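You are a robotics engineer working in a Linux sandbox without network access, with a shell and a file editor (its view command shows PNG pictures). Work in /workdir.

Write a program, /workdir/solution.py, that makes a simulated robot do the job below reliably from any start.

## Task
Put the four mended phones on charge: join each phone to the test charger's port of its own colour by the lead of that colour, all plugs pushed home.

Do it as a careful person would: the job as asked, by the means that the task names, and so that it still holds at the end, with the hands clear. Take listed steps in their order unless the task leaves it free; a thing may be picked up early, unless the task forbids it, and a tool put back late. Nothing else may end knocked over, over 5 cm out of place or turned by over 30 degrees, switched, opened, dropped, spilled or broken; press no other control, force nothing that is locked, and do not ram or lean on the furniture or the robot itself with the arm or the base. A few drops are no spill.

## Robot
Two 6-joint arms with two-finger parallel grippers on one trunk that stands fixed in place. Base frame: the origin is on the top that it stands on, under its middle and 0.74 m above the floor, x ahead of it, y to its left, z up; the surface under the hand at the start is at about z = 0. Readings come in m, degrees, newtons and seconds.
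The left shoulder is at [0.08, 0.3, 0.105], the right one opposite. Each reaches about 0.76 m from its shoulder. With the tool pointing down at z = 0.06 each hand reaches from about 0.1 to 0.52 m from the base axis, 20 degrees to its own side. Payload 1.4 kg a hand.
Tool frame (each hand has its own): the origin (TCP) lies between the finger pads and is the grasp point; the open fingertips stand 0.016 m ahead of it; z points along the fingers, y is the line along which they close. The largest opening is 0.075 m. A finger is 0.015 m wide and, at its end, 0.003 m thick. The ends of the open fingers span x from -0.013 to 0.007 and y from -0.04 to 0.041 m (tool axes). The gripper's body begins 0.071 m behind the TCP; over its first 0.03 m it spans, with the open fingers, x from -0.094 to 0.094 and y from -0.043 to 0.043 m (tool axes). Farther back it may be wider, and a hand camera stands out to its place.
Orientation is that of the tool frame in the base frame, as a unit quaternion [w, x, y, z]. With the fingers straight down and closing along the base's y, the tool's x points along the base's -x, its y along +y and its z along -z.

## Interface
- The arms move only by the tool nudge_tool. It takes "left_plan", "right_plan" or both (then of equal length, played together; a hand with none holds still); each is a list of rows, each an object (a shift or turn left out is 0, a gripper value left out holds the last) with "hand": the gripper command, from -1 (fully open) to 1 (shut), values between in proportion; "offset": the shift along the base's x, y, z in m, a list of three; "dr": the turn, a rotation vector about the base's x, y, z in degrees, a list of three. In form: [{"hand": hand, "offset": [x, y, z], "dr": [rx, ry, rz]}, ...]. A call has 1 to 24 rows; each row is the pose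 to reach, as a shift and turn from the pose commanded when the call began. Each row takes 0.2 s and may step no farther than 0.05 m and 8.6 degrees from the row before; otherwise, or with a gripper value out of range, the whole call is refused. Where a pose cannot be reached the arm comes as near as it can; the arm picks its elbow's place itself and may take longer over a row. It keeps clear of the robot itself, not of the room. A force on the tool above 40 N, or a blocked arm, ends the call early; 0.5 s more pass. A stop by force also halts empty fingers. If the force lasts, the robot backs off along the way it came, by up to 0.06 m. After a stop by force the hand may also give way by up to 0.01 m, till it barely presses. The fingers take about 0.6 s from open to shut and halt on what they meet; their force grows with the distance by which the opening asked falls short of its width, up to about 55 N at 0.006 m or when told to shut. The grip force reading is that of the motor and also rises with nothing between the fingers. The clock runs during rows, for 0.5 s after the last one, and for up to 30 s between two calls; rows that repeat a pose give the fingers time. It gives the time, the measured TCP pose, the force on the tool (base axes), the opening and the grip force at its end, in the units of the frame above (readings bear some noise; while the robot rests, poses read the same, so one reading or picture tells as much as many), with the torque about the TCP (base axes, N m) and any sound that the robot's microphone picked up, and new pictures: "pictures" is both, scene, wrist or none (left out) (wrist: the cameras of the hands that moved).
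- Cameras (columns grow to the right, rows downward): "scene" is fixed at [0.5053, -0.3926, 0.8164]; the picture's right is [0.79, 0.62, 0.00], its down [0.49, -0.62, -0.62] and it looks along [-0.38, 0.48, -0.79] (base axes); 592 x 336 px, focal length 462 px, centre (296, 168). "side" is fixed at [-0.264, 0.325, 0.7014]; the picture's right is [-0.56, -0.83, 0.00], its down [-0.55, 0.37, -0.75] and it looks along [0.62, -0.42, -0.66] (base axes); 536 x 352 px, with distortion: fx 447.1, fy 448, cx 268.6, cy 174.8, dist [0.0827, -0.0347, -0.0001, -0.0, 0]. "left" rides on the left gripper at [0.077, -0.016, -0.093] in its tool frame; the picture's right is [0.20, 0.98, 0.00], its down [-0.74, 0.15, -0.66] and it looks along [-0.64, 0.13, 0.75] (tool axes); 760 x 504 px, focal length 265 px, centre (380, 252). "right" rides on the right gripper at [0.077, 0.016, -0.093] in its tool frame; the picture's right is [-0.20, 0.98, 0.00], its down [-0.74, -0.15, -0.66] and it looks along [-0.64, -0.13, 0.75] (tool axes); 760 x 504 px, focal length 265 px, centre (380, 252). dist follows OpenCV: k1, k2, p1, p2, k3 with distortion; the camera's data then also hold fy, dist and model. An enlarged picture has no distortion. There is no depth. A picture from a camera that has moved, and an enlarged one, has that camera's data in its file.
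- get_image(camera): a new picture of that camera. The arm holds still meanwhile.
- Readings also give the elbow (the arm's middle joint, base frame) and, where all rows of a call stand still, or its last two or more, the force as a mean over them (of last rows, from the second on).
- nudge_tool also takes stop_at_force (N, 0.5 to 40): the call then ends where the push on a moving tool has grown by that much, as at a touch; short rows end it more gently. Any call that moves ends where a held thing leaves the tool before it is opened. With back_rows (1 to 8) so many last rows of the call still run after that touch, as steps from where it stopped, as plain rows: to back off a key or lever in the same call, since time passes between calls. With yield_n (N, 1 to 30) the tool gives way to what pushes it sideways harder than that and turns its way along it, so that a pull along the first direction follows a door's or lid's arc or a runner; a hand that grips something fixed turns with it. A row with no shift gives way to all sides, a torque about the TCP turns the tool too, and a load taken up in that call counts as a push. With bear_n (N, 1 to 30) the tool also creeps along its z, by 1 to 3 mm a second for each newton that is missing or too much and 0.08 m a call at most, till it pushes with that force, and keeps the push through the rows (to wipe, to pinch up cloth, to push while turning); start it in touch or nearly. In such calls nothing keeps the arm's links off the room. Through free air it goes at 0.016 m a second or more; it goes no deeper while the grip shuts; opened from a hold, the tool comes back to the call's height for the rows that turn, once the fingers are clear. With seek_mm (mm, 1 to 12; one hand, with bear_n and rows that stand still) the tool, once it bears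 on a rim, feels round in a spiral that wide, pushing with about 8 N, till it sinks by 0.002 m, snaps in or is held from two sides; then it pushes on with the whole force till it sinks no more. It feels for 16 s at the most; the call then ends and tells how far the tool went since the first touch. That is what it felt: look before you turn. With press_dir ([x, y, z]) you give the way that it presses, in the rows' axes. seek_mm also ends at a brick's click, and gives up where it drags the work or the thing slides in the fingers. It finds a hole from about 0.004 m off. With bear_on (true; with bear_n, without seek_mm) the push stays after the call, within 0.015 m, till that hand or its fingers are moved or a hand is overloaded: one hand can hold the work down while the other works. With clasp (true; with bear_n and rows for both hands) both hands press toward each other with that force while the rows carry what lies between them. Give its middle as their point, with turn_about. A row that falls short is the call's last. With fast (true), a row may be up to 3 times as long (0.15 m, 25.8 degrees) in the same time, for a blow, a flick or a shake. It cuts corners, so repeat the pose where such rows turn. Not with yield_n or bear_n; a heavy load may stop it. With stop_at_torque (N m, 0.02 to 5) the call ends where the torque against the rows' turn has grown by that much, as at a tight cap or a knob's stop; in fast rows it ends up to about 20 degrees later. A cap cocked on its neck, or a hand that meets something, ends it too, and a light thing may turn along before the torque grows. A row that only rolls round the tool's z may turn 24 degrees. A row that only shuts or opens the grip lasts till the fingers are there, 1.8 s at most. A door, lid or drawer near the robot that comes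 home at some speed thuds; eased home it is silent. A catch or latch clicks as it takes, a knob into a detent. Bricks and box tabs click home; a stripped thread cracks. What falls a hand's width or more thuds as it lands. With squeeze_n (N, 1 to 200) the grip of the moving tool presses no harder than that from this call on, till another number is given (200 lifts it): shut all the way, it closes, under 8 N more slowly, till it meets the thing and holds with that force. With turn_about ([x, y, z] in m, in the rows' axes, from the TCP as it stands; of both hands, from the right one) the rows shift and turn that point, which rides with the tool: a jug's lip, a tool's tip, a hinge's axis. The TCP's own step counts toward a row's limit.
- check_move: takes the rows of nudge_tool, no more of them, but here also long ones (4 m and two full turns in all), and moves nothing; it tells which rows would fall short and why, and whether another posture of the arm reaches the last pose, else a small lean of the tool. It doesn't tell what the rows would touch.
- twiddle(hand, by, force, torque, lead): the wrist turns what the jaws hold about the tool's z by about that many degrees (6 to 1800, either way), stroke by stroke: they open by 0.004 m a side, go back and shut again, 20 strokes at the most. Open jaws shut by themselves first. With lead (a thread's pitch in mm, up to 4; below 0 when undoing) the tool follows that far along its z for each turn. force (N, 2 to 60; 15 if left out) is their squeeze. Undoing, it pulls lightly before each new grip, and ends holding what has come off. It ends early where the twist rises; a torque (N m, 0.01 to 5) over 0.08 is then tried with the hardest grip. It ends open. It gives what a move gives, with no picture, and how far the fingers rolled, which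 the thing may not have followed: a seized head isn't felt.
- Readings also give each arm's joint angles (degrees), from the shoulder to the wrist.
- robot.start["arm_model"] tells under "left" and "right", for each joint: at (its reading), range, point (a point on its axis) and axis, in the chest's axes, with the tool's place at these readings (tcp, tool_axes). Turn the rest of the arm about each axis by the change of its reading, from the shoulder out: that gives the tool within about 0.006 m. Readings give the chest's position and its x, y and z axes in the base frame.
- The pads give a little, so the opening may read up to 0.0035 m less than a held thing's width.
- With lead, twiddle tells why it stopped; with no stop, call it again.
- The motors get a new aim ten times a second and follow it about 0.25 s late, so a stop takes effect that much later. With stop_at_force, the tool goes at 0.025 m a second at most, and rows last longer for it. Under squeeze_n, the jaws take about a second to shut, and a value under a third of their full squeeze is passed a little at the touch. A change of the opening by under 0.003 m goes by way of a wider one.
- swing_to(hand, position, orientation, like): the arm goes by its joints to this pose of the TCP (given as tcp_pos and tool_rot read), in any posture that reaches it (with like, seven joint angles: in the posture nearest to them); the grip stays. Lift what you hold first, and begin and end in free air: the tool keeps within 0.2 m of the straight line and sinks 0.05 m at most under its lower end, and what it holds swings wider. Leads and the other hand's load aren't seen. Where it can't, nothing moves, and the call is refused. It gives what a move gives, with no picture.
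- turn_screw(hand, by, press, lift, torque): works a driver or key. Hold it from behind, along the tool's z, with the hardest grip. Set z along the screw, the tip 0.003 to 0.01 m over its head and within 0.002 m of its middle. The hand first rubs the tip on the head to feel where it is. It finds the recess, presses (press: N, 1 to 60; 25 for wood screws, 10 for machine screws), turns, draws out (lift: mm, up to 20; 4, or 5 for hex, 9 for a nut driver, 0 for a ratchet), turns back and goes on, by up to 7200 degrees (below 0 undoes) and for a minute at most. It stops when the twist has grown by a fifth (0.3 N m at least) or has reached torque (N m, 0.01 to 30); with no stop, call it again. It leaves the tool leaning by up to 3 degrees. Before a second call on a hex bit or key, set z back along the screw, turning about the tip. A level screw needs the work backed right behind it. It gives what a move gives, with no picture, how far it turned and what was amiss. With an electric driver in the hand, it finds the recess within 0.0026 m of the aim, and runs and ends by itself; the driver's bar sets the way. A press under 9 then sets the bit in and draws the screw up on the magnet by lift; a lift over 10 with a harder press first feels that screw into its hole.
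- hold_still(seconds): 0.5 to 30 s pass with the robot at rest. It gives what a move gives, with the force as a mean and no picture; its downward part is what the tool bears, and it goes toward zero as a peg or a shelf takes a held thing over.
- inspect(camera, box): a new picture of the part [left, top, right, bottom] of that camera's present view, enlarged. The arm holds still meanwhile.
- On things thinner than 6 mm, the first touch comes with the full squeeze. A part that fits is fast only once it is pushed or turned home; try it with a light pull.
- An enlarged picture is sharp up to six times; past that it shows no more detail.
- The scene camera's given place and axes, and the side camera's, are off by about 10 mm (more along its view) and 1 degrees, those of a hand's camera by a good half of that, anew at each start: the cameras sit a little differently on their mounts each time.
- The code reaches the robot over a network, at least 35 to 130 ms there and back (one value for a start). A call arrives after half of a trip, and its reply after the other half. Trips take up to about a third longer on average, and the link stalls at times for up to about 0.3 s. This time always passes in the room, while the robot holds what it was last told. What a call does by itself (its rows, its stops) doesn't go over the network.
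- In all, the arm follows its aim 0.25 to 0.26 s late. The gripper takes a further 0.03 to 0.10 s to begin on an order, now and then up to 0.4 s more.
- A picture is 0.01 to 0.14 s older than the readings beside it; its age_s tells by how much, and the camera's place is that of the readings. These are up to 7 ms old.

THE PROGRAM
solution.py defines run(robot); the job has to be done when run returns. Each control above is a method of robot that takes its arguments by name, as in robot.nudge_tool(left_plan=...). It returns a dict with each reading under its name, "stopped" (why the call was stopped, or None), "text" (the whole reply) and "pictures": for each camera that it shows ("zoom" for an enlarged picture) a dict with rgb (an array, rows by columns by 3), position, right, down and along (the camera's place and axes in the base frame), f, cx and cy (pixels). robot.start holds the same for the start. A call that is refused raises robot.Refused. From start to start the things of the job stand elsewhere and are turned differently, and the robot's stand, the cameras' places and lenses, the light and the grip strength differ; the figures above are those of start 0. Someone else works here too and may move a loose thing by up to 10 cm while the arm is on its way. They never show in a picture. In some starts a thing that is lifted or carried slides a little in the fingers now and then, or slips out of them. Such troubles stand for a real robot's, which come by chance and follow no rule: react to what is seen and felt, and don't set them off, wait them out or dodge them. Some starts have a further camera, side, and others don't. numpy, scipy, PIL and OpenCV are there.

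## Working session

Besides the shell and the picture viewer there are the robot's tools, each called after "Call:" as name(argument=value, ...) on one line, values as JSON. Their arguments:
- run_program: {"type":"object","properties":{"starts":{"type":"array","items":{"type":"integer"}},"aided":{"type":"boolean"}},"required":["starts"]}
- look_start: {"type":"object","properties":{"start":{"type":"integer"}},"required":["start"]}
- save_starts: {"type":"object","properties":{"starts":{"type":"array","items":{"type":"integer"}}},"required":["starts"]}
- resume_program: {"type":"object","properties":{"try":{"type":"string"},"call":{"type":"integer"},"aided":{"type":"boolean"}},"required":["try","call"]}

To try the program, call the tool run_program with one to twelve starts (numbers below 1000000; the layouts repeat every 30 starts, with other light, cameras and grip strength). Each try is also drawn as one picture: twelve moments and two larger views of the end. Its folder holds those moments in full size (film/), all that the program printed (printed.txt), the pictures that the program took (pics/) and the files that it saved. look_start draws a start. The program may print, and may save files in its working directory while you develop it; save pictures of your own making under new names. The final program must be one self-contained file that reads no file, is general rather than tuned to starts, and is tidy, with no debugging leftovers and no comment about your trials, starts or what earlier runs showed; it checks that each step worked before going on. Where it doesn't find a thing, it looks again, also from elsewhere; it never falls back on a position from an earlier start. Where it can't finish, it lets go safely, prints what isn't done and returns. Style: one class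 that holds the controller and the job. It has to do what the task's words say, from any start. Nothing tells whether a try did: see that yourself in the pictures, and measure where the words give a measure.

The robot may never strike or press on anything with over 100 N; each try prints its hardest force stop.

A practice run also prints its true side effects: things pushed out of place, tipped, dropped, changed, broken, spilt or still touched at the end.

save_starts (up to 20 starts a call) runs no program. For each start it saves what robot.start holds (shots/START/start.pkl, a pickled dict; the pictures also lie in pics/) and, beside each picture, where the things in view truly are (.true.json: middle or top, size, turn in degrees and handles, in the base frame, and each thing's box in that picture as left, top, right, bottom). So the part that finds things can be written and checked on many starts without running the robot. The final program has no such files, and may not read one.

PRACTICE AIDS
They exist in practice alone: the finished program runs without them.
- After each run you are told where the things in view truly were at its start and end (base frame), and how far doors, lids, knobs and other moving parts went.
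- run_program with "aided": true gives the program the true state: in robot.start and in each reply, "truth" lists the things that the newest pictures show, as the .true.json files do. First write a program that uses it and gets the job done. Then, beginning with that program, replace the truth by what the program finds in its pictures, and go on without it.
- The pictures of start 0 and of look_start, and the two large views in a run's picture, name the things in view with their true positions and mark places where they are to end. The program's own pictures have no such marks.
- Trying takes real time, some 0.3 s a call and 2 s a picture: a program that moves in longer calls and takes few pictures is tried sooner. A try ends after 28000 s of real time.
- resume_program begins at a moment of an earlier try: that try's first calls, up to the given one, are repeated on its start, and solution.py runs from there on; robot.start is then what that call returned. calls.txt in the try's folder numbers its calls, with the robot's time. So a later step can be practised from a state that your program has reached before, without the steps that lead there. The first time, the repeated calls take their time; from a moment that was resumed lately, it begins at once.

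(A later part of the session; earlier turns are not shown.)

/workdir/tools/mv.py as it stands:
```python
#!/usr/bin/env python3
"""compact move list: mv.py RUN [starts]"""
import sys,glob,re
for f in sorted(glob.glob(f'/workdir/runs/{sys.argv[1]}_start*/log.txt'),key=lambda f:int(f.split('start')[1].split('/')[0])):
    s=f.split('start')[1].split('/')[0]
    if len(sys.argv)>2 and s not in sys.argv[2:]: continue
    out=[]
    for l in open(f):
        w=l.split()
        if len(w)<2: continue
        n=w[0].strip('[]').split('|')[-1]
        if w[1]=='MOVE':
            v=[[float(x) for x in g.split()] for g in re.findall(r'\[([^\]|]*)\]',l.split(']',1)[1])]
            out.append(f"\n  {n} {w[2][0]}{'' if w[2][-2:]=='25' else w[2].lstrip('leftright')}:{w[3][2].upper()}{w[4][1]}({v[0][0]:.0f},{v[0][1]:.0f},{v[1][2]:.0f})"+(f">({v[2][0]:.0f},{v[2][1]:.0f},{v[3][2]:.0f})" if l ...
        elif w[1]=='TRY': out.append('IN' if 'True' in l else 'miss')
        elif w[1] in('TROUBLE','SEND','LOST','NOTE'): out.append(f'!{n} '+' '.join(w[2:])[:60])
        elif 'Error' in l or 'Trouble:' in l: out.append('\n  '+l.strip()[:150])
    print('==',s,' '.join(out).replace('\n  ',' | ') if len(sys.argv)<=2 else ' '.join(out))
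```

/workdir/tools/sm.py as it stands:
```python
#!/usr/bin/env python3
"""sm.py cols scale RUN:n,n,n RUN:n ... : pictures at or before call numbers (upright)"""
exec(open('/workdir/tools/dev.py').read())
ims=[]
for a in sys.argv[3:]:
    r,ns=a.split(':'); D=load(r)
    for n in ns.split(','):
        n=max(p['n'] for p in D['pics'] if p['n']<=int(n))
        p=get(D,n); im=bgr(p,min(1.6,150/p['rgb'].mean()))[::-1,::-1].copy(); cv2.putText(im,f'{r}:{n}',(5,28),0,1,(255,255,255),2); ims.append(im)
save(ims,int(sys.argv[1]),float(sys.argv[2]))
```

Call:
run_program(starts=[30,32,34,40,42,43,47,49,50,55,56,57], aided=false)

```text
start 30: the program ran to its end; ended at 692 s after 367 calls; force stops 0; side effects: none; picture: runs/027_start30/film.png
truly, at the start (base frame, m): green lead middle [0.271, -0.092, 0.002]; wide green plug middle [0.36, -0.061, 0.004], turned -93.0 degrees; narrow green plug middle [0.356, -0.133, 0.004], turned -93.0 degrees; red lead middle [0.219, 0.275, 0.002]; wide red plug middle [0.277, 0.201, 0.004], turned -119.0 degrees; narrow red plug middle [0.312, 0.264, 0.004], turned -119.0 degrees; blue lead middle [0.177, -0.024, 0.003]; wide blue plug middle [0.271, -0.019, 0.004], turned -110.0 degrees; narrow blue plug middle [0.248, -0.085, 0.004], turned -109.0 degrees; yellow lead middle [0.194, 0.145, 0.002]; wide yellow plug middle [0.252, 0.071, 0.004], turned -120.0 degrees; narrow yellow plug middle [0.287, 0.134, 0.004], turned -120.0 degrees; green phone middle [0.459, 0.275, 0.031], turned -90.0 degrees; large camera middle [0.365, -0.309, 0.016], turned -86.0 degrees; logic board middle [0.365, -0.365, 0.015], turned -86.0 degrees; red phone middle [0.459, 0.187, 0.031], turned -90.0 degrees
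truly, at the end (base frame, m): green lead middle [0.309, 0.178, 0.024]; wide green plug middle [0.373, 0.078, 0.031], turned -90.0 degrees; narrow green plug middle [0.373, 0.274, 0.031], turned -90.0 degrees; red lead middle [0.29, 0.141, 0.017]; wide red plug middle [0.373, 0.114, 0.031], turned -90.0 degrees; narrow red plug middle [0.373, 0.188, 0.031], turned -91.0 degrees; blue lead middle [0.287, -0.031, 0.019]; wide blue plug middle [0.373, 0.006, 0.031], turned -90.0 degrees; narrow blue plug middle [0.373, -0.067, 0.031], turned -90.0 degrees; yellow lead middle [0.316, -0.071, 0.018]; wide yellow plug middle [0.373, 0.042, 0.031], turned -90.0 degrees; narrow yellow plug middle [0.373, -0.155, 0.031], turned -90.0 degrees; large camera middle [0.365, -0.309, 0.016], turned -86.0 degrees; logic board middle [0.365, -0.365, 0.015], turned -86.0 degrees; small camera middle [0.289, -0.309, 0.016], turned -90.0 degrees; green phone middle [0.459, 0.275, 0.031], turned -90.0 degrees
done 8

start 32: the program ran to its end; ended at 763 s after 396 calls; force stops 0; side effects: none; picture: runs/027_start32/film.png
truly, at the start (base frame, m): green lead middle [0.324, -0.101, 0.007]; wide green plug middle [0.394, -0.041, 0.004], turned -71.0 degrees; narrow green plug middle [0.417, -0.109, 0.004], turned -71.0 degrees; red lead middle [0.286, 0.2, 0.004]; wide red plug middle [0.377, 0.184, 0.005], turned -77.0 degrees; narrow red plug middle [0.363, 0.256, 0.004], turned -76.0 degrees; blue lead middle [0.231, -0.11, 0.002]; wide blue plug middle [0.311, -0.06, 0.004], turned -81.0 degrees; narrow blue plug middle [0.323, -0.131, 0.004], turned -81.0 degrees; yellow lead middle [0.265, 0.12, 0.004]; wide yellow plug middle [0.322, 0.041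, 0.004], turned -124.0 degrees; narrow yellow plug middle [0.355, 0.106, 0.004], turned -120.0 degrees; large camera middle [0.415, -0.359, 0.016], turned -86.0 degrees; small camera middle [0.339, -0.359, 0.016], turned -90.0 degrees; green phone middle [0.509, 0.225, 0.031], turned -90.0 degrees; logic board middle [0.415, -0.415, 0.015], turned -86.0 degrees
truly, at the end (base frame, m): green lead middle [0.361, 0.129, 0.024]; wide green plug middle [0.423, 0.028, 0.031], turned -90.0 degrees; narrow green plug middle [0.423, 0.225, 0.031], turned -90.0 degrees; red lead middle [0.338, 0.099, 0.02]; wide red plug middle [0.423, 0.064, 0.031], turned -90.0 degrees; narrow red plug middle [0.423, 0.137, 0.031], turned -90.0 degrees; blue lead middle [0.338, -0.083, 0.016]; wide blue plug middle [0.423, -0.044, 0.031], turned -90.0 degrees; narrow blue plug middle [0.423, -0.117, 0.031], turned -90.0 degrees; yellow lead middle [0.36, -0.119, 0.025]; wide yellow plug middle [0.423, -0.008, 0.031], turned -90.0 degrees; narrow yellow plug middle [0.423, -0.205, 0.031], turned -90.0 degrees; small camera middle [0.339, -0.359, 0.016], turned -90.0 degrees; large camera middle [0.415, -0.359, 0.016], turned -86.0 degrees; selfie camera middle [0.349, -0.415, 0.015], turned -85.0 degrees; camera bezel middle [0.257, -0.359, 0.015], turned -90.0 degrees
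done 8

start 34: the program ran to its end; ended at 602 s after 320 calls; force stops 0; side effects: none; picture: runs/027_start34/film.png
truly, at the start (base frame, m): green lead middle [0.281, 0.001, 0.002]; wide green plug middle [0.375, -0.003, 0.004], turned -115.0 degrees; narrow green plug middle [0.345, -0.068, 0.004], turned -115.0 degrees; red lead middle [0.218, 0.21, 0.004]; wide red plug middle [0.289, 0.149, 0.005], turned -107.0 degrees; narrow red plug middle [0.313, 0.218, 0.004], turned -107.0 degrees; blue lead middle [0.195, -0.178, 0.002]; wide blue plug middle [0.276, -0.127, 0.004], turned -81.0 degrees; narrow blue plug middle [0.287, -0.199, 0.004], turned -81.0 degrees; yellow lead middle [0.278, 0.145, 0.002]; wide yellow plug middle [0.346, 0.079, 0.004], turned -111.0 degrees; narrow yellow plug middle [0.372, 0.146, 0.004], turned -111.0 degrees; large camera middle [0.415, -0.359, 0.016], turned -86.0 degrees; small camera middle [0.339, -0.359, 0.016], turned -90.0 degrees; green phone middle [0.509, 0.225, 0.031], turned -90.0 degrees; logic board middle [0.415, -0.415, 0.015], turned -86.0 degrees
truly, at the end (base frame, m): green lead middle [0.356, 0.132, 0.025]; wide green plug middle [0.423, 0.028, 0.031], turned -90.0 degrees; narrow green plug middle [0.423, 0.225, 0.031], turned -90.0 degrees; red lead middle [0.339, 0.103, 0.016]; wide red plug middle [0.423, 0.064, 0.031], turned -90.0 degrees; narrow red plug middle [0.423, 0.137, 0.031], turned -90.0 degrees; blue lead middle [0.338, -0.081, 0.019]; wide blue plug middle [0.423, -0.044, 0.031], turned -90.0 degrees; narrow blue plug middle [0.423, -0.117, 0.031], turned -90.0 degrees; yellow lead middle [0.362, -0.109, 0.024]; wide yellow plug middle [0.423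, -0.008, 0.031], turned -90.0 degrees; narrow yellow plug middle [0.423, -0.205, 0.031], turned -90.0 degrees; large camera middle [0.415, -0.359, 0.016], turned -86.0 degrees; small camera middle [0.339, -0.359, 0.016], turned -90.0 degrees; logic board middle [0.415, -0.415, 0.015], turned -86.0 degrees; selfie camera middle [0.349, -0.415, 0.015], turned -85.0 degrees
done 8

start 40: the program ran to its end; ended at 769 s after 397 calls; force stops 0; side effects: none; picture: runs/027_start40/film.png
truly, at the start (base frame, m): green lead middle [0.257, -0.038, 0.004]; wide green plug middle [0.342, -0.051, 0.004], turned -124.0 degrees; narrow green plug middle [0.324, -0.108, 0.004], turned -116.0 degrees; red lead middle [0.23, 0.187, 0.002]; wide red plug middle [0.324, 0.182, 0.004], turned -70.0 degrees; narrow red plug middle [0.299, 0.249, 0.004], turned -70.0 degrees; blue lead middle [0.285, -0.163, 0.002]; wide blue plug middle [0.379, -0.159, 0.004], turned -110.0 degrees; narrow blue plug middle [0.355, -0.226, 0.004], turned -110.0 degrees; yellow lead middle [0.301, 0.03, 0.004]; wide yellow plug middle [0.386, 0.0, 0.005], turned -87.0 degrees; narrow yellow plug middle [0.389, 0.07, 0.004], turned -86.0 degrees; large camera middle [0.415, -0.359, 0.016], turned -86.0 degrees; small camera middle [0.339, -0.359, 0.016], turned -90.0 degrees; green phone middle [0.509, 0.225, 0.031], turned -90.0 degrees; logic board middle [0.415, -0.415, 0.015], turned -86.0 degrees
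truly, at the end (base frame, m): green lead middle [0.364, 0.141, 0.023]; wide green plug middle [0.423, 0.028, 0.031], turned -90.0 degrees; narrow green plug middle [0.423, 0.225, 0.032], turned -90.0 degrees; red lead middle [0.339, 0.103, 0.016]; wide red plug middle [0.423, 0.064, 0.031], turned -90.0 degrees; narrow red plug middle [0.423, 0.137, 0.031], turned -90.0 degrees; blue lead middle [0.338, -0.081, 0.018]; wide blue plug middle [0.423, -0.044, 0.031], turned -90.0 degrees; narrow blue plug middle [0.423, -0.117, 0.031], turned -90.0 degrees; yellow lead middle [0.361, -0.107, 0.022]; wide yellow plug middle [0.423, -0.008, 0.031], turned -90.0 degrees; narrow yellow plug middle [0.423, -0.205, 0.031], turned -90.0 degrees; large camera middle [0.415, -0.359, 0.016], turned -86.0 degrees; small camera middle [0.339, -0.359, 0.016], turned -90.0 degrees; selfie camera middle [0.349, -0.415, 0.015], turned -85.0 degrees; logic board middle [0.415, -0.415, 0.015], turned -86.0 degrees
done 8

start 42: the program ran to its end; ended at 738 s after 377 calls; force stops 0; side effects: none; picture: runs/027_start42/film.png
truly, at the start (base frame, m): green lead middle [0.197, -0.03, 0.002]; wide green plug middle [0.262, 0.037, 0.004], turned -67.0 degrees; narrow green plug middle [0.291, -0.029, 0.004], turned -67.0 degrees; red lead middle [0.201, 0.282, 0.002]; wide red plug middle [0.274, 0.222, 0.004], turned -106.0 degrees; narrow red plug middle [0.294, 0.291, 0.004], turned -106.0 degrees; blue lead middle [0.192, -0.164, 0.002]; wide blue plug middle [0.272, -0.113, 0.004], turned -80.0 degrees; narrow blue plug middle [0.284, -0.184, 0.004], turned -80.0 degrees; yellow lead middle [0.256, 0.095, 0.002]; wide yellow plug middle [0.332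, 0.032, 0.004], turned -101.0 degrees; narrow yellow plug middle [0.345, 0.103, 0.004], turned -101.0 degrees; green phone middle [0.459, 0.275, 0.031], turned -90.0 degrees; large camera middle [0.365, -0.309, 0.016], turned -86.0 degrees; logic board middle [0.365, -0.365, 0.015], turned -86.0 degrees; red phone middle [0.459, 0.187, 0.031], turned -90.0 degrees
truly, at the end (base frame, m): green lead middle [0.309, 0.187, 0.026]; wide green plug middle [0.373, 0.078, 0.031], turned -90.0 degrees; narrow green plug middle [0.373, 0.275, 0.031], turned -90.0 degrees; red lead middle [0.289, 0.153, 0.016]; wide red plug middle [0.373, 0.114, 0.031], turned -90.0 degrees; narrow red plug middle [0.373, 0.187, 0.031], turned -90.0 degrees; blue lead middle [0.287, -0.031, 0.022]; wide blue plug middle [0.373, 0.006, 0.031], turned -90.0 degrees; narrow blue plug middle [0.373, -0.067, 0.031], turned -90.0 degrees; yellow lead middle [0.32, -0.052, 0.022]; wide yellow plug middle [0.373, 0.042, 0.031], turned -90.0 degrees; narrow yellow plug middle [0.373, -0.154, 0.031], turned -90.0 degrees; large camera middle [0.365, -0.309, 0.016], turned -86.0 degrees; logic board middle [0.365, -0.365, 0.015], turned -86.0 degrees; green phone middle [0.459, 0.275, 0.031], turned -90.0 degrees; small camera middle [0.289, -0.309, 0.016], turned -90.0 degrees
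done 8

start 43: the program ran to its end; ended at 622 s after 330 calls; force stops 0; side effects: none; picture: runs/027_start43/film.png
truly, at the start (base frame, m): green lead middle [0.258, -0.023, 0.002]; wide green plug middle [0.351, -0.012, 0.004], turned -106.0 degrees; narrow green plug middle [0.331, -0.081, 0.004], turned -106.0 degrees; red lead middle [0.152, 0.155, 0.002]; wide red plug middle [0.246, 0.16, 0.004], turned -64.0 degrees; narrow red plug middle [0.214, 0.224, 0.004], turned -64.0 degrees; blue lead middle [0.182, -0.185, 0.002]; wide blue plug middle [0.257, -0.127, 0.004], turned -75.0 degrees; narrow blue plug middle [0.276, -0.197, 0.004], turned -75.0 degrees; yellow lead middle [0.271, 0.123, 0.002]; wide yellow plug middle [0.359, 0.101, 0.004], turned -86.0 degrees; narrow yellow plug middle [0.355, 0.173, 0.004], turned -86.0 degrees; green phone middle [0.459, 0.225, 0.031], turned -90.0 degrees; large camera middle [0.365, -0.359, 0.016], turned -86.0 degrees; yellow phone middle [0.459, -0.205, 0.031], turned -90.0 degrees; small camera middle [0.289, -0.359, 0.016], turned -90.0 degrees
truly, at the end (base frame, m): green lead middle [0.313, 0.139, 0.021]; wide green plug middle [0.373, 0.028, 0.031], turned -90.0 degrees; narrow green plug middle [0.373, 0.225, 0.031], turned -90.0 degrees; red lead middle [0.289, 0.097, 0.016]; wide red plug middle [0.373, 0.064, 0.031], turned -90.0 degrees; narrow red plug middle [0.373, 0.137, 0.031], turned -90.0 degrees; blue lead middle [0.289, -0.072, 0.017]; wide blue plug middle [0.373, -0.044, 0.031], turned -90.0 degrees; narrow blue plug middle [0.373, -0.117, 0.031], turned -90.0 degrees; yellow lead middle [0.311, -0.11, 0.024]; wide yellow plug middle [0.373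, -0.008, 0.031], turned -90.0 degrees; narrow yellow plug middle [0.373, -0.205, 0.031], turned -90.0 degrees; large camera middle [0.365, -0.359, 0.016], turned -86.0 degrees; small camera middle [0.289, -0.359, 0.016], turned -90.0 degrees; yellow phone middle [0.459, -0.205, 0.031], turned -90.0 degrees; logic board middle [0.365, -0.415, 0.015], turned -86.0 degrees
done 8

start 47: the program ran to its end; ended at 818 s after 430 calls; force stops 0; side effects: none; picture: runs/027_start47/film.png
truly, at the start (base frame, m): green lead middle [0.226, 0.071, 0.002]; wide green plug middle [0.32, 0.063, 0.004], turned -117.0 degrees; narrow green plug middle [0.287, -0.001, 0.004], turned -117.0 degrees; red lead middle [0.202, 0.29, 0.004]; wide red plug middle [0.293, 0.267, 0.005], turned -80.0 degrees; narrow red plug middle [0.282, 0.339, 0.004], turned -82.0 degrees; blue lead middle [0.248, -0.123, 0.002]; wide blue plug middle [0.316, -0.057, 0.004], turned -68.0 degrees; narrow blue plug middle [0.342, -0.124, 0.004], turned -68.0 degrees; yellow lead middle [0.228, 0.238, 0.002]; wide yellow plug middle [0.279, 0.158, 0.004], turned -125.0 degrees; narrow yellow plug middle [0.32, 0.217, 0.004], turned -125.0 degrees; green phone middle [0.459, 0.325, 0.031], turned -90.0 degrees; logic board middle [0.365, -0.315, 0.015], turned -86.0 degrees; large camera middle [0.365, -0.259, 0.016], turned -86.0 degrees; red phone middle [0.459, 0.237, 0.031], turned -90.0 degrees
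truly, at the end (base frame, m): green lead middle [0.313, 0.238, 0.018]; wide green plug middle [0.373, 0.128, 0.031], turned -90.0 degrees; narrow green plug middle [0.373, 0.325, 0.031], turned -90.0 degrees; red lead middle [0.288, 0.201, 0.019]; wide red plug middle [0.373, 0.164, 0.031], turned -90.0 degrees; narrow red plug middle [0.373, 0.237, 0.031], turned -90.0 degrees; blue lead middle [0.288, 0.019, 0.017]; wide blue plug middle [0.373, 0.056, 0.031], turned -90.0 degrees; narrow blue plug middle [0.373, -0.017, 0.03], turned -90.0 degrees; yellow lead middle [0.328, 0.006, 0.023]; wide yellow plug middle [0.373, 0.092, 0.031], turned -90.0 degrees; narrow yellow plug middle [0.372, -0.101, 0.031], turned -104.0 degrees; logic board middle [0.365, -0.315, 0.015], turned -86.0 degrees; large camera middle [0.365, -0.259, 0.016], turned -86.0 degrees; green phone middle [0.459, 0.325, 0.031], turned -90.0 degrees; earpiece middle [0.365, -0.371, 0.015], turned -89.0 degrees
done 8

start 49: the program ran to its end; ended at 608 s after 326 calls; force stops 0; side effects: none; picture: runs/027_start49/film.png
truly, at the start (base frame, m): green lead middle [0.212, -0.027, 0.002]; wide green plug middle [0.282, 0.036, 0.004], turned -71.0 degrees; narrow green plug middle [0.306, -0.032, 0.004], turned -71.0 degrees; red lead middle [0.195, 0.29, 0.002]; wide red plug middle [0.252, 0.214, 0.004], turned -120.0 degrees; narrow red plug middle [0.288, 0.276, 0.004], turned -120.0 degrees; blue lead middle [0.19, -0.123, 0.002]; wide blue plug middle [0.273, -0.077, 0.004], turned -83.0 degrees; narrow blue plug middle [0.281, -0.148, 0.004], turned -83.0 degrees; yellow lead middle [0.26, 0.114, 0.002]; wide yellow plug middle [0.354, 0.11, 0.004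], turned -70.0 degrees; narrow yellow plug middle [0.329, 0.178, 0.004], turned -70.0 degrees; green phone middle [0.459, 0.275, 0.031], turned -90.0 degrees; large camera middle [0.365, -0.309, 0.016], turned -86.0 degrees; logic board middle [0.365, -0.365, 0.015], turned -86.0 degrees; red phone middle [0.459, 0.187, 0.031], turned -90.0 degrees
truly, at the end (base frame, m): green lead middle [0.299, 0.141, 0.027]; wide green plug middle [0.373, 0.078, 0.031], turned -90.0 degrees; narrow green plug middle [0.349, 0.198, 0.01], turned -66.0 degrees; red lead middle [0.289, 0.143, 0.011]; wide red plug middle [0.373, 0.114, 0.031], turned -90.0 degrees; narrow red plug middle [0.371, 0.18, 0.019], turned -82.0 degrees; blue lead middle [0.288, -0.035, 0.016]; wide blue plug middle [0.373, 0.006, 0.031], turned -90.0 degrees; narrow blue plug middle [0.373, -0.067, 0.031], turned -90.0 degrees; yellow lead middle [0.306, -0.061, 0.026]; wide yellow plug middle [0.373, 0.042, 0.031], turned -90.0 degrees; narrow yellow plug middle [0.373, -0.155, 0.031], turned -90.0 degrees; large camera middle [0.365, -0.309, 0.016], turned -86.0 degrees; logic board middle [0.365, -0.365, 0.015], turned -86.0 degrees; green phone middle [0.459, 0.275, 0.031], turned -90.0 degrees; small camera middle [0.289, -0.309, 0.016], turned -90.0 degrees
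done 7

start 50: the program ran to its end; ended at 655 s after 346 calls; force stops 0; side effects: none; picture: runs/027_start50/film.png
truly, at the start (base frame, m): green lead middle [0.322, 0.036, 0.002]; wide green plug middle [0.409, 0.073, 0.004], turned -90.0 degrees; narrow green plug middle [0.409, 0.001, 0.004], turned -90.0 degrees; red lead middle [0.318, 0.142, 0.002]; wide red plug middle [0.411, 0.155, 0.004], turned -60.0 degrees; narrow red plug middle [0.375, 0.217, 0.004], turned -60.0 degrees; blue lead middle [0.274, -0.225, 0.002]; wide blue plug middle [0.359, -0.184, 0.004], turned -86.0 degrees; narrow blue plug middle [0.363, -0.255, 0.004], turned -86.0 degrees; yellow lead middle [0.22, 0.013, 0.003]; wide yellow plug middle [0.299, -0.038, 0.004], turned -101.0 degrees; narrow yellow plug middle [0.311, 0.029, 0.004], turned -102.0 degrees; large camera middle [0.415, -0.359, 0.016], turned -86.0 degrees; small camera middle [0.339, -0.359, 0.016], turned -90.0 degrees; green phone middle [0.509, 0.225, 0.031], turned -90.0 degrees; logic board middle [0.415, -0.415, 0.015], turned -86.0 degrees
truly, at the end (base frame, m): green lead middle [0.358, 0.128, 0.024]; wide green plug middle [0.423, 0.029, 0.031], turned -93.0 degrees; narrow green plug middle [0.423, 0.225, 0.031], turned -90.0 degrees; red lead middle [0.339, 0.091, 0.018]; wide red plug middle [0.423, 0.064, 0.031], turned -90.0 degrees; narrow red plug middle [0.423, 0.137, 0.031], turned -90.0 degrees; blue lead middle [0.338, -0.083, 0.017]; wide blue plug middle [0.423, -0.044, 0.031], turned -90.0 degrees; narrow blue plug middle [0.423, -0.117, 0.031], turned -90.0 degrees; yellow lead middle [0.359, -0.109, 0.027]; wide yellow plug middle [0.423,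 -0.008, 0.031], turned -90.0 degrees; narrow yellow plug middle [0.423, -0.205, 0.031], turned -90.0 degrees; large camera middle [0.415, -0.359, 0.016], turned -86.0 degrees; small camera middle [0.339, -0.359, 0.016], turned -90.0 degrees; selfie camera middle [0.349, -0.415, 0.015], turned -85.0 degrees; logic board middle [0.415, -0.415, 0.015], turned -86.0 degrees
done 8

start 55: the program ran to its end; ended at 653 s after 333 calls; force stops 0; side effects: none; picture: runs/027_start55/film.png
truly, at the start (base frame, m): green lead middle [0.197, -0.014, 0.002]; wide green plug middle [0.291, -0.019, 0.004], turned -116.0 degrees; narrow green plug middle [0.259, -0.084, 0.004], turned -116.0 degrees; red lead middle [0.199, 0.188, 0.002]; wide red plug middle [0.285, 0.148, 0.004], turned -92.0 degrees; narrow red plug middle [0.287, 0.22, 0.004], turned -92.0 degrees; blue lead middle [0.202, -0.224, 0.002]; wide blue plug middle [0.259, -0.149, 0.004], turned -60.0 degrees; narrow blue plug middle [0.295, -0.212, 0.004], turned -60.0 degrees; yellow lead middle [0.261, 0.084, 0.002]; wide yellow plug middle [0.35, 0.053, 0.004], turned -86.0 degrees; narrow yellow plug middle [0.345, 0.125, 0.004], turned -86.0 degrees; green phone middle [0.459, 0.225, 0.031], turned -90.0 degrees; large camera middle [0.365, -0.359, 0.016], turned -86.0 degrees; yellow phone middle [0.459, -0.205, 0.031], turned -90.0 degrees; small camera middle [0.289, -0.359, 0.016], turned -90.0 degrees
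truly, at the end (base frame, m): green lead middle [0.31, 0.132, 0.023]; wide green plug middle [0.373, 0.028, 0.031], turned -90.0 degrees; narrow green plug middle [0.373, 0.225, 0.031], turned -90.0 degrees; red lead middle [0.288, 0.097, 0.017]; wide red plug middle [0.373, 0.064, 0.031], turned -90.0 degrees; narrow red plug middle [0.373, 0.137, 0.031], turned -90.0 degrees; blue lead middle [0.288, -0.082, 0.019]; wide blue plug middle [0.373, -0.044, 0.031], turned -90.0 degrees; narrow blue plug middle [0.373, -0.117, 0.031], turned -90.0 degrees; yellow lead middle [0.315, -0.12, 0.018]; wide yellow plug middle [0.373, -0.008, 0.031], turned -90.0 degrees; narrow yellow plug middle [0.373, -0.205, 0.031], turned -90.0 degrees; large camera middle [0.365, -0.359, 0.016], turned -86.0 degrees; small camera middle [0.289, -0.359, 0.016], turned -90.0 degrees; green phone middle [0.459, 0.225, 0.031], turned -90.0 degrees; logic board middle [0.365, -0.415, 0.015], turned -86.0 degrees
done 8

start 56: the program ran to its end; ended at 836 s after 432 calls; force stops 0; side effects: none; picture: runs/027_start56/film.png
truly, at the start (base frame, m): green lead middle [0.272, -0.011, 0.004]; wide green plug middle [0.366, -0.011, 0.005], turned -112.0 degrees; narrow green plug middle [0.338, -0.078, 0.004], turned -112.0 degrees; red lead middle [0.232, 0.235, 0.002]; wide red plug middle [0.318, 0.195, 0.004], turned -92.0 degrees; narrow red plug middle [0.32, 0.267, 0.004], turned -92.0 degrees; blue lead middle [0.178, -0.126, 0.002]; wide blue plug middle [0.273, -0.118, 0.004], turned -108.0 degrees; narrow blue plug middle [0.251, -0.187, 0.004], turned -108.0 degrees; yellow lead middle [0.277, 0.051, 0.003]; wide yellow plug middle [0.37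, 0.064, 0.004], turned -61.0 degrees; narrow yellow plug middle [0.334, 0.125, 0.004], turned -60.0 degrees; large camera middle [0.415, -0.359, 0.016], turned -86.0 degrees; small camera middle [0.339, -0.359, 0.016], turned -90.0 degrees; green phone middle [0.509, 0.225, 0.031], turned -90.0 degrees; logic board middle [0.415, -0.415, 0.015], turned -86.0 degrees
truly, at the end (base frame, m): green lead middle [0.36, 0.139, 0.025]; wide green plug middle [0.423, 0.028, 0.031], turned -90.0 degrees; narrow green plug middle [0.423, 0.225, 0.031], turned -90.0 degrees; red lead middle [0.338, 0.099, 0.016]; wide red plug middle [0.423, 0.064, 0.031], turned -90.0 degrees; narrow red plug middle [0.423, 0.137, 0.031], turned -90.0 degrees; blue lead middle [0.339, -0.072, 0.017]; wide blue plug middle [0.423, -0.044, 0.031], turned -90.0 degrees; narrow blue plug middle [0.423, -0.117, 0.031], turned -90.0 degrees; yellow lead middle [0.361, -0.109, 0.024]; wide yellow plug middle [0.423, -0.008, 0.031], turned -90.0 degrees; narrow yellow plug middle [0.423, -0.205, 0.031], turned -90.0 degrees; small camera middle [0.339, -0.359, 0.016], turned -90.0 degrees; large camera middle [0.415, -0.359, 0.016], turned -86.0 degrees; selfie camera middle [0.349, -0.415, 0.015], turned -85.0 degrees; logic board middle [0.415, -0.415, 0.015], turned -86.0 degrees
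done 8

start 57: the program ran to its end; ended at 493 s after 254 calls; force stops 0; side effects: none; picture: runs/027_start57/film.png
truly, at the start (base frame, m): green lead middle [0.251, -0.093, 0.004]; wide green plug middle [0.328, -0.03, 0.004], turned -68.0 degrees; narrow green plug middle [0.34, -0.108, 0.004], turned -75.0 degrees; red lead middle [0.246, 0.115, 0.004]; wide red plug middle [0.332, 0.078, 0.004], turned -90.0 degrees; narrow red plug middle [0.332, 0.15, 0.004], turned -90.0 degrees; blue lead middle [0.293, -0.147, 0.002]; wide blue plug middle [0.386, -0.168, 0.004], turned -125.0 degrees; narrow blue plug middle [0.343, -0.227, 0.004], turned -124.0 degrees; yellow lead middle [0.265, 0.064, 0.002]; wide yellow plug middle [0.357, 0.043, 0.004], turned -80.0 degrees; narrow yellow plug middle [0.345, 0.114, 0.004], turned -80.0 degrees; large camera middle [0.415, -0.359, 0.016], turned -86.0 degrees; small camera middle [0.339, -0.359, 0.016], turned -90.0 degrees; green phone middle [0.509, 0.225, 0.031], turned -90.0 degrees; logic board middle [0.415, -0.415, 0.015], turned -86.0 degrees
truly, at the end (base frame, m): green lead middle [0.359, 0.13, 0.024]; wide green plug middle [0.423, 0.028, 0.031], turned -90.0 degrees; narrow green plug middle [0.423, 0.225, 0.031], turned -90.0 degrees; red lead middle [0.214, 0.218, 0.003]; wide red plug middle [0.28, 0.183, 0.01], turned -91.0 degrees; narrow red plug middle [0.298, 0.183, 0.004], turned -131.0 degrees; blue lead middle [0.338, -0.084, 0.016]; wide blue plug middle [0.423, -0.044, 0.031], turned -90.0 degrees; narrow blue plug middle [0.423, -0.117, 0.031], turned -90.0 degrees; yellow lead middle [0.357, -0.111, 0.026]; wide yellow plug middle [0.423, -0.008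, 0.031], turned -90.0 degrees; narrow yellow plug middle [0.423, -0.205, 0.031], turned -90.0 degrees; small camera middle [0.339, -0.359, 0.016], turned -90.0 degrees; large camera middle [0.415, -0.359, 0.016], turned -86.0 degrees; selfie camera middle [0.349, -0.415, 0.015], turned -85.0 degrees; logic board middle [0.415, -0.415, 0.015], turned -86.0 degrees
EXC Trouble('the left arm cannot reach')
```

```bash
cd /workdir && python3 tools/mv.py 027; tail -30 runs/027_start57/log.txt | cut -c1-200
```

```text
== 30  | 44 l12:Yn(291,136,-27)>(195,133,1)  | 60 l0:Rn(314,264,-27)>(192,277,1) !67 None clock: 105.8 !67 the left arm did not get through its move  | 75 l0:Rw(260,205,-27)>(193,205,1)  | 92 l:Bn(257,-84,-18)>(181,-155,1)  | 118 l:Gw(368,-58,0) IN  | 141 l:Gn(326,-46,-36) IN  | 171 l:Yw(223,69,18) !179 the fingers do not get round the plug  | 186 r:Bw(232,-42,9) IN  | 208 l:Bn(220,-159,-90) IN  | 233 l:Yw(222,71,18) IN  | 259 r:Yn(222,176,81) IN  | 283 l0:Rw(190,207,-9)>(195,97,1)  | 295 l:Rw(191,99,0) IN  | 316 l12:Rn(209,245,90)>(195,97,1)  | 331 l:Rn(209,122,45) IN
== 32  | 42 l:Rw(373,185,18)>(287,105,18) !50 the fingers do not get round the plug  | 54 l:Rw(376,185,18)>(288,104,18)  | 68 r:Yw(321,42,-27)>(224,-27,1)  | 87 l:Yn(290,97,9)>(222,45,1) !96 the fingers do not get round the plug  | 100 l:Yn(289,98,0)>(222,45,1) !108 the fingers do not get round the plug  | 112 r:Yw(222,-35,-36)>(223,-9,1)  | 129 r:Yw(229,-15,-18)>(224,-45,1)  | 145 l:Yn(277,87,-0)>(222,45,1)  | 167 l:Gw(396,-36,18) IN  | 195 l:Gn(416,-93,-18) miss IN  | 236 r:Bw(311,-47,18) IN  | 263 r:Bn(412,-73,18) IN  | 287 r:Yw(220,-49,-9) IN  | 312 r:Yn(261,66,63) IN  | 337 l:Rw(294,73,-27) IN  | 362 l:Rn(331,211,54) IN
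== 34  | 46 r:Gw(370,-12,-27)>(237,-13,-1)  | 65 r:Gn(263,-72,9)>(235,-85,-1)  | 82 l:Rw(290,140,-18)>(329,255,-1)  | 98 l:Yw(343,72,-27) IN  | 122 r:Yn(379,125,36) miss IN  | 164 l:Rw(330,255,0) IN  | 187 l:Rn(358,215,54) IN  | 212 l:Gw(240,-13,9) IN  | 234 l:Gn(264,-98,-81) IN  | 261 r:Bw(265,-131,9) IN  | 285 r:Bn(300,-205,-63) IN
== 40  | 45 r12:Bw(359,-156,-18)>(226,-151,-1)  | 61 r:Yw(372,1,0)>(267,-47,0)  | 75 r12:Gn(298,-102,-27)>(226,-187,-1)  | 89 r0:Gn(238,-189,-27)>(205,-223,-1)  | 103 r12:Gn(216,-222,-36)>(206,-187,-1)  | 117 r0:Gn(215,-191,-18)>(205,-223,-1)  | 131 l:Gw(258,-58,18)>(206,-169,-1) !140 None clock: 254.8 !140 the left arm did not get through its move !141 None clock: 255.7  | 153 r:Yw(254,-87,-45) IN  | 178 r:Yn(375,72,9) IN  | 206 l:Rw(312,178,18) IN  | 230 l:Rn(302,231,72) IN  | 256 l:Gw(204,-169,0) IN  | 283 l:Gn(243,-152,-81) !292 the fingers do not get round the plug  | 295 l:Gn(247,-150,-90) miss IN  | 335 r:Bw(238,-112,9) IN  | 360 r:Bn(359,-140,-27) IN
== 42  | 47 r0:Bn(282,-185,9)>(183,-194,0)  | 61 l0:Gn(284,-32,27)>(163,-32,0)  | 80 l:Yw(324,31,-9) IN  | 103 r:Yn(342,100,0) IN  | 128 l12:Rw(265,216,-18)>(303,220,0)  | 146 l:Rw(300,220,0) IN  | 167 l:Rn(296,268,54) IN  | 190 l:Gw(251,39,0) IN  | 212 l:Gn(220,-63,-72) IN  | 235 r:Bw(227,-122,-9) IN  | 256 l:Bn(228,-170,-81) miss miss miss miss miss !333 the plug does not go in  | 341 l:Bn(239,-161,-81) IN
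== 43  | 49 r0:Bn(270,-202,18)>(183,-212,-2)  | 63 l12:Gw(346,-22,-18)>(189,-14,-2)  | 82 l:Yw(359,90,0) IN  | 104 r:Yn(331,116,27) IN  | 132 l:Rw(247,150,27) IN  | 156 l12:Rn(234,217,81)>(281,218,-2)  | 169 l:Rn(289,216,45) IN  | 194 l12:Gw(187,-12,0)>(192,76,-2)  | 211 l:Gw(188,79,0) IN  | 236 l:Gn(205,-81,-81) IN  | 260 r:Bw(223,-136,-9) IN  | 281 l:Bn(215,-217,-90)>(187,-86,-2)  | 296 r:Bn(203,-111,-45) IN
== 47  | 45 l:Bw(301,-60,18)>(177,-53,-1)  | 62 l:Gw(308,62,-27)>(179,91,-1)  | 76 l0:Gn(218,12,9)>(178,19,-1)  | 92 l12:Rn(274,335,9)>(304,431,-1)  | 108 l:Yw(268,152,-36) IN  | 129 l:Yn(321,205,27) IN  | 152 l12:Rw(279,297,-36)>(303,359,-1)  | 168 l:Rw(299,358,0) IN  | 191 l:Rn(282,324,54) IN  | 214 l:Gw(178,97,9) IN  | 237 l:Gn(211,7,-81) IN  | 260 l:Bw(175,-51,0) IN  | 284 l:Bn(225,-97,-72) !298 the port cannot be seen  | 306 l:Bn(227,-96,-72) miss miss miss miss miss !387 the plug does not go in  | 395 l:Bn(229,-95,-72) IN
== 49  | 46 l:Yw(349,115,18)>(189,100,1)  | 60 l0:Yn(229,169,-9)>(188,172,1)  | 74 l12:Rw(247,220,-27)>(307,317,1)  | 92 l:Gw(281,45,18) IN  | 116 l:Gn(315,-21,-27) IN  | 144 r:Bw(271,-70,9) IN  | 167 r:Bn(296,-137,-54) IN  | 196 r:Yw(192,98,-9) IN  | 221 r:Yn(215,179,81) IN  | 246 l:Rw(303,317,0) IN  | 268 l:Rn(316,270,45) IN  | 311 l:Gn(353,202,36) !313 the plug is not where it was  | 315 l:Gn(349,205,18) !317 the plug is not where it was  | 319 l:Gn(349,205,27) !323 the plug is not where it was
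== 50  | 44 l12:Rn(357,209,27)>(224,220,1)  | 60 r:Rw(283,155,18)>(224,148,1)  | 76 r:Yn(292,27,-9)>(207,-51,1)  | 96 l:Gw(388,67,-0) IN  | 120 l:Gn(391,-8,27) IN  | 150 r:Bw(342,-184,0) IN  | 173 r:Bn(345,-210,-45) IN  | 201 r:Yw(217,-73,36) miss IN  | 234 r:Yn(291,103,63) IN  | 259 r:Rw(221,143,-0) miss IN  | 296 r:Rn(253,203,81)>(225,112,1)  | 311 l:Rn(243,124,36) IN
== 55  | 44 l0:Rn(278,219,-0)>(181,243,0)  | 58 r:Yw(338,53,9)>(183,81,0)  | 74 l0:Yn(262,110,-27)>(162,153,0)  | 91 l:Gw(282,-20,-27) IN  | 116 l:Gn(260,-86,-54) IN  | 146 r:Bw(254,-145,27) IN  | 169 r:Bn(306,-194,-45) IN  | 194 r:Yw(183,63,-0) IN  | 221 r:Yn(198,147,90) IN  | 247 l0:Rw(198,180,-0)>(182,153,0)  | 259 r:Rw(179,155,0) IN  | 284 r:Rn(206,211,81)>(217,118,0)  | 299 l:Rn(232,137,45) IN
== 56  | 46 l:Gw(355,-12,-18)>(286,66,-18)  | 62 l12:Yn(309,126,18)>(228,224,1)  | 76 l12:Yn(230,230,36)>(351,64,1)  | 113 l:Gn(303,-37,-18)>(211,79,1)  | 155 l:Yw(359,52,45) !160 the fingers do not get round the plug  | 169 l:Yw(363,53,36) IN  | 193 r:Yn(360,94,27) IN  | 220 l:Rw(301,194,-0) IN  | 243 l:Rn(322,232,63)>(347,244,1)  | 259 l:Gn(217,76,-9)>(211,44,1)  | 273 l:Rn(346,244,45) IN  | 300 l:Gw(249,107,-27) IN  | 321 l:Gn(258,-75,-81) miss IN  | 357 r:Bw(264,-116,-18) IN  | 381 l:Bn(265,-195,-81)>(234,-100,1)  | 396 r:Bn(252,-113,-45) IN
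== 57  | 44 l:Rw(317,83,-0)>(258,191,2)  | 60 l:Yw(342,47,9)>(228,46,2)  | 74 l:Yn(264,111,-9)>(226,118,2)  | 91 l:Gw(315,-21,27) IN  | 117 l:Gn(341,-89,-36) IN  | 147 r:Bw(377,-160,-36) IN  | 168 r:Bn(338,-203,-54) IN  | 191 l:Yw(231,37,-0) IN  | 213 r:Yn(255,142,81) IN  | 240 l:Rw(263,186,0) !242 the left arm cannot reach  | 244 l:Rw(263,187,0) !246 the left arm cannot reach  | 248 l:Rw(263,187,0) !253 the left arm cannot reach  | <run_path>.Trouble: the left arm cannot reach  | <run_path>.Trouble: the left arm cannot reach  | <run_path>.Trouble: the left arm cannot reach
    raise Trouble(f"the {hand} arm cannot reach")
<run_path>.Trouble: the left arm cannot reach

During handling of the above exception, another exception occurred:

Traceback (most recent call last):
  File "solution.py", line 1584, in run
    try: experiment(job)
         ~~~~~~~~~~^^^^^
  File "solution.py", line 1595, in experiment
    job.work()
    ~~~~~~~~^^
  File "solution.py", line 1530, in work
    self.make(*move)
    ~~~~~~~~~^^^^^^^
  File "solution.py", line 1489, in make
    self.put_back()
    ~~~~~~~~~~~~~^^
  File "solution.py", line 1501, in put_back
    self.let_go()
    ~~~~~~~~~~~^^
  File "solution.py", line 1150, in let_go
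    self.withdraw(hand)
    ~~~~~~~~~~~~~^^^^^^
  File "solution.py", line 1079, in withdraw
    self.go(hand, frame([-back, 0, 0.02]) @ tool, step=0.008, learn=False)
    ~~~~~~~^^^^^^^^^^^^^^^^^^^^^^^^^^^^^^^^^^^^^^^^^^^^^^^^^^^^^^^^^^^^^^^
  File "solution.py", line 771, in go
    raise Trouble(f"the {hand} arm cannot reach")
<run_path>.Trouble: the left arm cannot reach
```

```bash
cd /workdir && grep -v "sees\|crossings" runs/027_start49/log.txt | sed -n '/|246\]/,/|311\]/p' | cut -c1-170 | sed 's/np.float64//g' | head -70; python3 tools/sm.py 4 0.42 027_49:246,248,256,266,268,270,278,280,284,287,296,305
```

```text
[463|246] PLAN ('red',) [] []
[463|246]   costs []
[463|246] MOVE left25 ('red', 'wide') [302.91 316.57   4.05] [0. 0. 0.] -> False
[467|248]   close 0.87 ((0.92), '[305.73 317.78   4.89] [-1.38  2.76 -3.28]') 0.92
[470|250]   close 0.87 ((1.05), '[305.7  317.26   4.34] [-1.05  3.4  -3.98]') 0.91 1.05
[470|250]   down [ 2.35  2.46 -0.4 ] [-1.63  2.31  1.28] [-0.59 -1.02 -0.57]
[472|251]   shut [-1.0, -1.65, 5.35]
[472|251]   width 0.0148
[478|253]   width 0.0148
[478|254]   port 50 ((1.0), '[ 1.78 -0.8  -1.49] [-0.05  0.55  0.31]')
[482|256]   held ((0.3), (0.5), '[-0.4   0.02  0.72] [-0.04 -0.75  0.02]')
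[482|256]   sight (34, '[-0.    1.55  0.95] [0. 0. 0.]')
[482|256]     nose [-20.62  -1.83  -1.11] [ 0.01  0.37 -0.2 ]
[485|258]   sight (20, '[-0.   -0.26 -0.05] [0. 0. 0.]')
[485|258]     nose [-12.61   1.06  -1.01] [0.09 0.03 0.01]
[488|259]     gate [-3.97 -1.2   6.1 ] [-0.12 -0.52 -0.03]
[491|260]     gate [-4.28 -0.61  4.14] [-0.03 -0.14  0.11]
[494|261]   touch [0.31 1.06 0.85] [ 0.09  0.29 -0.12]
[497|263]   press 13.0 [12.27  0.5   2.09] [-0.35 -0.83  0.26] ['heard: snap']
[499|264]   rest [9.08 0.09 1.26] [-0.25 -0.28 -0.21]
[499|264] TRY left ('red', 'wide') (0.4, 1.7) True
[502|266] MARK m10 266
[505|268] PLAN ('red',) [] []
[505|268]   costs []
[505|268] MOVE left25 ('red', 'narrow') [316.31 269.56   3.5 ] [ 0.  0. 45.] -> False
[509|270]   close 0.95 ((0.93), '[317.77 269.13   4.43] [ 0.2  -0.03 42.85]') 0.93
[512|272]   close 0.83 ((1.15), '[317.99 269.02   3.86] [-0.23  0.31 42.49]') 1.00 1.15
[512|272]   down [-0.06  1.05 -0.46] [0.4  0.98 0.35] [-0.22 -0.48 -0.08]
[514|273]   shut [0.69, 0.27, 6.96]
[514|273]   width 0.011
[520|275]   width 0.011
[520|276]   port 34 ((1.0), '[ 1.99 -1.75 -1.86] [-0.35  0.28  0.11]')
[525|278]   held ((0.13), (0.1), '[ 0.22 -0.02 -0.2 ] [ 0.   -0.79  0.  ]')
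[525|278]   sight (19, '[-0.    3.05  0.37] [0. 0. 0.]')
[525|278]     nose [-18.92  -4.77  -1.37] [-0.42  0.02  0.04]
[528|280]   sight (2, '[-0.    0.   -0.12] [0. 0. 0.]')
[528|280]     nose [-12.36  -1.36   0.38] [-0.39 -0.05 -0.05]
[530|281]     gate [-4.54  0.29  4.67] [ 0.09 -0.28 -0.11]
[533|282]     gate [-4.7  -1.52  4.51] [-0.04 -0.12 -0.17]
[536|283]     gate [-5.12 -0.31  4.18] [-0.01 -0.04 -0.08]
[540|284]   touch [0.13 0.42 1.14] [-0.2   0.46 -0.31]
[543|286]   press 13.0 [9.8  0.2  2.78] [-0.38 -0.7   0.22] ['heard: snap']
[545|287]   rest [ 6.27 -0.24  1.76] [-0.23 -0.07 -0.17]
[545|287] TRY left ('red', 'narrow') (0.4, 1.7) True
[548|289] MARK m11 289
[578|311] PLAN ('green',) [] []
```

View /workdir/scratch/a.png

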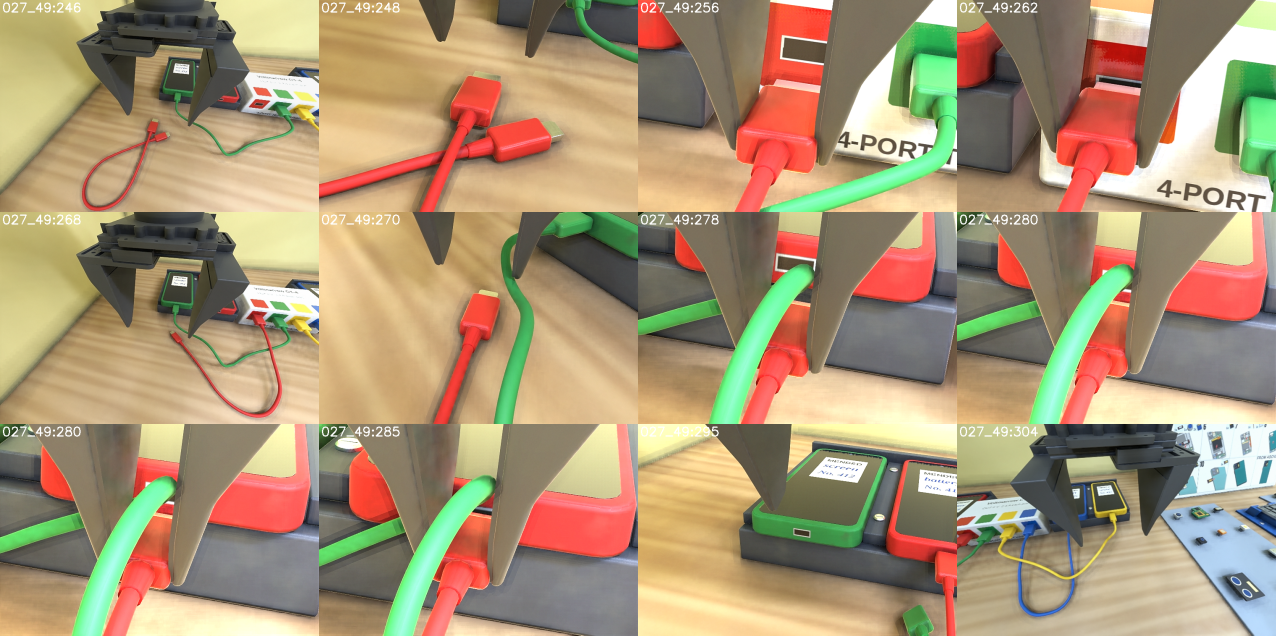

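```bash
cd /workdir && for s in 30 40; do grep -A22 "SEND" runs/027_start$s/log.txt | grep -i "reach\|row\|SEND\|joint\|tcp" | cut -c1-260 | head -8; done; grep -v "sees\|crossings" runs/027_start42/log.txt | sed -n '/|256\]/,/|365\]/p' | grep "TRY\|touch\|press\|port\|held\|sight\|down" | cut -c1-130 | sed 's/np.float64//g'
```

```text
[106|67] SEND None clock: 105.8
left_tcp_pos: [0.1969, 0.2808, 0.0622]
left_joint angles: [7.9, -18.2, 0.0, 134.2, 64.4, 90.9, 3.6]
left hand out of reach, approached as far as the arm can: row 12 (row 12: the arm would meet the robot's body; short by 0.005 m and 2.0 degrees)
right_tcp_pos: [0.3586, -0.3084, 0.1263]
right_joint angles: [-1.9, 8.0, 0.0, 94.9, 69.1, 89.7, 0.7]
left joints allow a turn about the tool's z of: [0.0, -120.0]
[255|140] SEND None clock: 254.8
left_tcp_pos: [0.2087, -0.1733, 0.0223]
left_joint angles: [76.7, 49.7, 0.0, 56.8, 65.6, 116.4, 74.3]
left hand out of reach, approached as far as the arm can: row 5 (row 5: the arm would meet the robot's body; short by 0.005 m and 0.0 degrees)
right_tcp_pos: [0.3899, -0.3018, 0.1338]
right_joint angles: [0.8, 7.9, 0.0, 93.4, 63.2, 91.7, -1.8]
left joints allow a turn about the tool's z of: [70.0, 0.0]
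[256|141] SEND None clock: 255.7
[491|261]   down [-1.76  1.3   0.31] [ 1.78  1.35 -1.1 ] [ 0.12 -0.99 -0.1 ]
[502|266]   port 30 ((1.0), '[-8.82  0.23  3.87] [-0.33  0.3  -0.  ]')
[506|268]   held None
[506|268]   sight (10, '[-0.   -0.81 -0.3 ] [0. 0. 0.]')
[509|270]   sight (8, '[-0.    0.59  0.29] [0. 0. 0.]')
[520|274]   touch [-1.51 -1.98 -0.31] [-0.04  0.83 -0.7 ]
[524|276]   press 13.0 [18.92 -0.85  3.71] [-0.55 -1.86  0.78] []
[525|277]   press 17.0 [20.36 -0.48  4.1 ] [-0.54 -2.06  0.77] []
[527|278] TRY left ('blue', 'narrow') (0.4, 1.7) False
[533|281]   held None
[533|281]   sight None
[536|283]   sight None
[552|288]   touch [ 6.12 -0.09  6.59] [-0.82 -0.46 -0.04]
[556|290]   press 13.0 [78.83  5.3  41.24] [ -4.27 -13.6    6.58] []
[557|291]   press 17.0 [100.21   8.74  53.13] [ -5.33 -18.09   9.  ] []
[559|292] TRY left ('blue', 'narrow') (1.3, 1.9) False
[574|297]   held None
[574|297]   sight (9, '[-0.   -0.52 -0.79] [0. 0. 0.]')
[577|299]   sight (8, '[-0.    0.38 -1.04] [0. 0. 0.]')
[592|304]   touch [3.93 0.65 1.52] [ 0.03 -0.24 -0.02]
[596|306]   press 13.0 [24.58 -2.14  9.62] [-1.64 -2.7   0.78] []
[597|307]   press 17.0 [25.73 -1.77 10.13] [-1.53 -2.93  0.65] []
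[598|308] TRY left ('blue', 'narrow') (0.3, 0.3) False
[606|311]   held ((0.26), (3.0), '[1.22 0.06 2.7 ] [-0.04 -0.52  0.01]')
[606|311]   sight (4, '[-0.   -1.77  3.98] [0. 0. 0.]')
[608|313]   sight None
[617|316]   touch [ 3.34 -1.62  1.34] [-0.18 -0.01 -0.26]
[621|318]   press 13.0 [19.96  3.37  6.38] [ 0.14 -1.89  0.76] []
[622|319]   press 17.0 [21.17  3.91  6.75] [ 0.19 -2.02  0.95] []
[624|320] TRY left ('blue', 'narrow') (-0.8, 1.7) False
[630|323]   held ((0.27), (0.2), '[-1.77  0.06  0.9 ] [-0.05  0.33  0.02]')
[630|323]   sight (5, '[-0.   -1.33  3.97] [0. 0. 0.]')
[633|325]   sight None
[643|328]   touch [3.8  0.3  3.95] [-0.36 -0.28  0.1 ]
[646|330]   press 13.0 [25.57  3.16 12.28] [-1.   -3.08  1.94] []
[648|331]   press 17.0 [27.01  3.67 12.79] [-0.98 -3.32  2.02] []
[649|332] TRY left ('blue', 'narrow') (0.6, 3.2) False
[684|346]   down [0.29 0.   0.16] [ 0.04  0.02 -0.12] [ 0.11 -1.15  0.29]
[694|351]   port 31 ((1.0), '[6.54 0.46 3.66] [-0.31  0.3   0.22]')
[699|353]   held None
[699|353]   sight (19, '[-0.   -0.75  0.3 ] [0. 0. 0.]')
[701|355]   sight (11, '[-0.   -0.1   0.06] [0. 0. 0.]')
[710|358]   touch [-0.56  0.77 -2.16] [-0.03  0.77 -0.46]
[714|360]   press 13.0 [ 9.75  1.79 -0.92] [-0.02 -0.02  0.25] ['heard: snap']
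[716|361] TRY left ('blue', 'narrow') (0.4, 1.7) True
```

```bash
cd /workdir && python3 - <<'EOF'
import glob,re,numpy as np
res={}
for f in sorted(glob.glob('runs/02[467]_start*/log.txt')):
    first=False
    for l in open(f):
        w=l.split()
        if len(w)<2: continue
        if w[1]=='MOVE': first=True
        if w[1]=='TRY' and first:
            first=False
            res.setdefault((w[2],w[3][2]+w[4][1]),[]).append('True' in l)
for k in sorted(res): print(k,f"{sum(res[k])}/{len(res[k])}",end='; ')
EOF
python3 tools/sm.py 4 0.42 027_42:266,268,270,274,286,290,349,353 027_47:298,316,318,322
```

```text
('left', 'bn') 5/7; ('left', 'bw') 3/3; ('left', 'gn') 26/34; ('left', 'gw') 33/33; ('left', 'rn') 28/28; ('left', 'rw') 18/24; ('left', 'yn') 2/2; ('left', 'yw') 18/24; ('right', 'bn') 25/26; ('right', 'bw') 26/29; ('right', 'gw') 1/1; ('right', 'rw') 2/5; ('right', 'yn') 24/30; ('right', 'yw') 6/9; 
```

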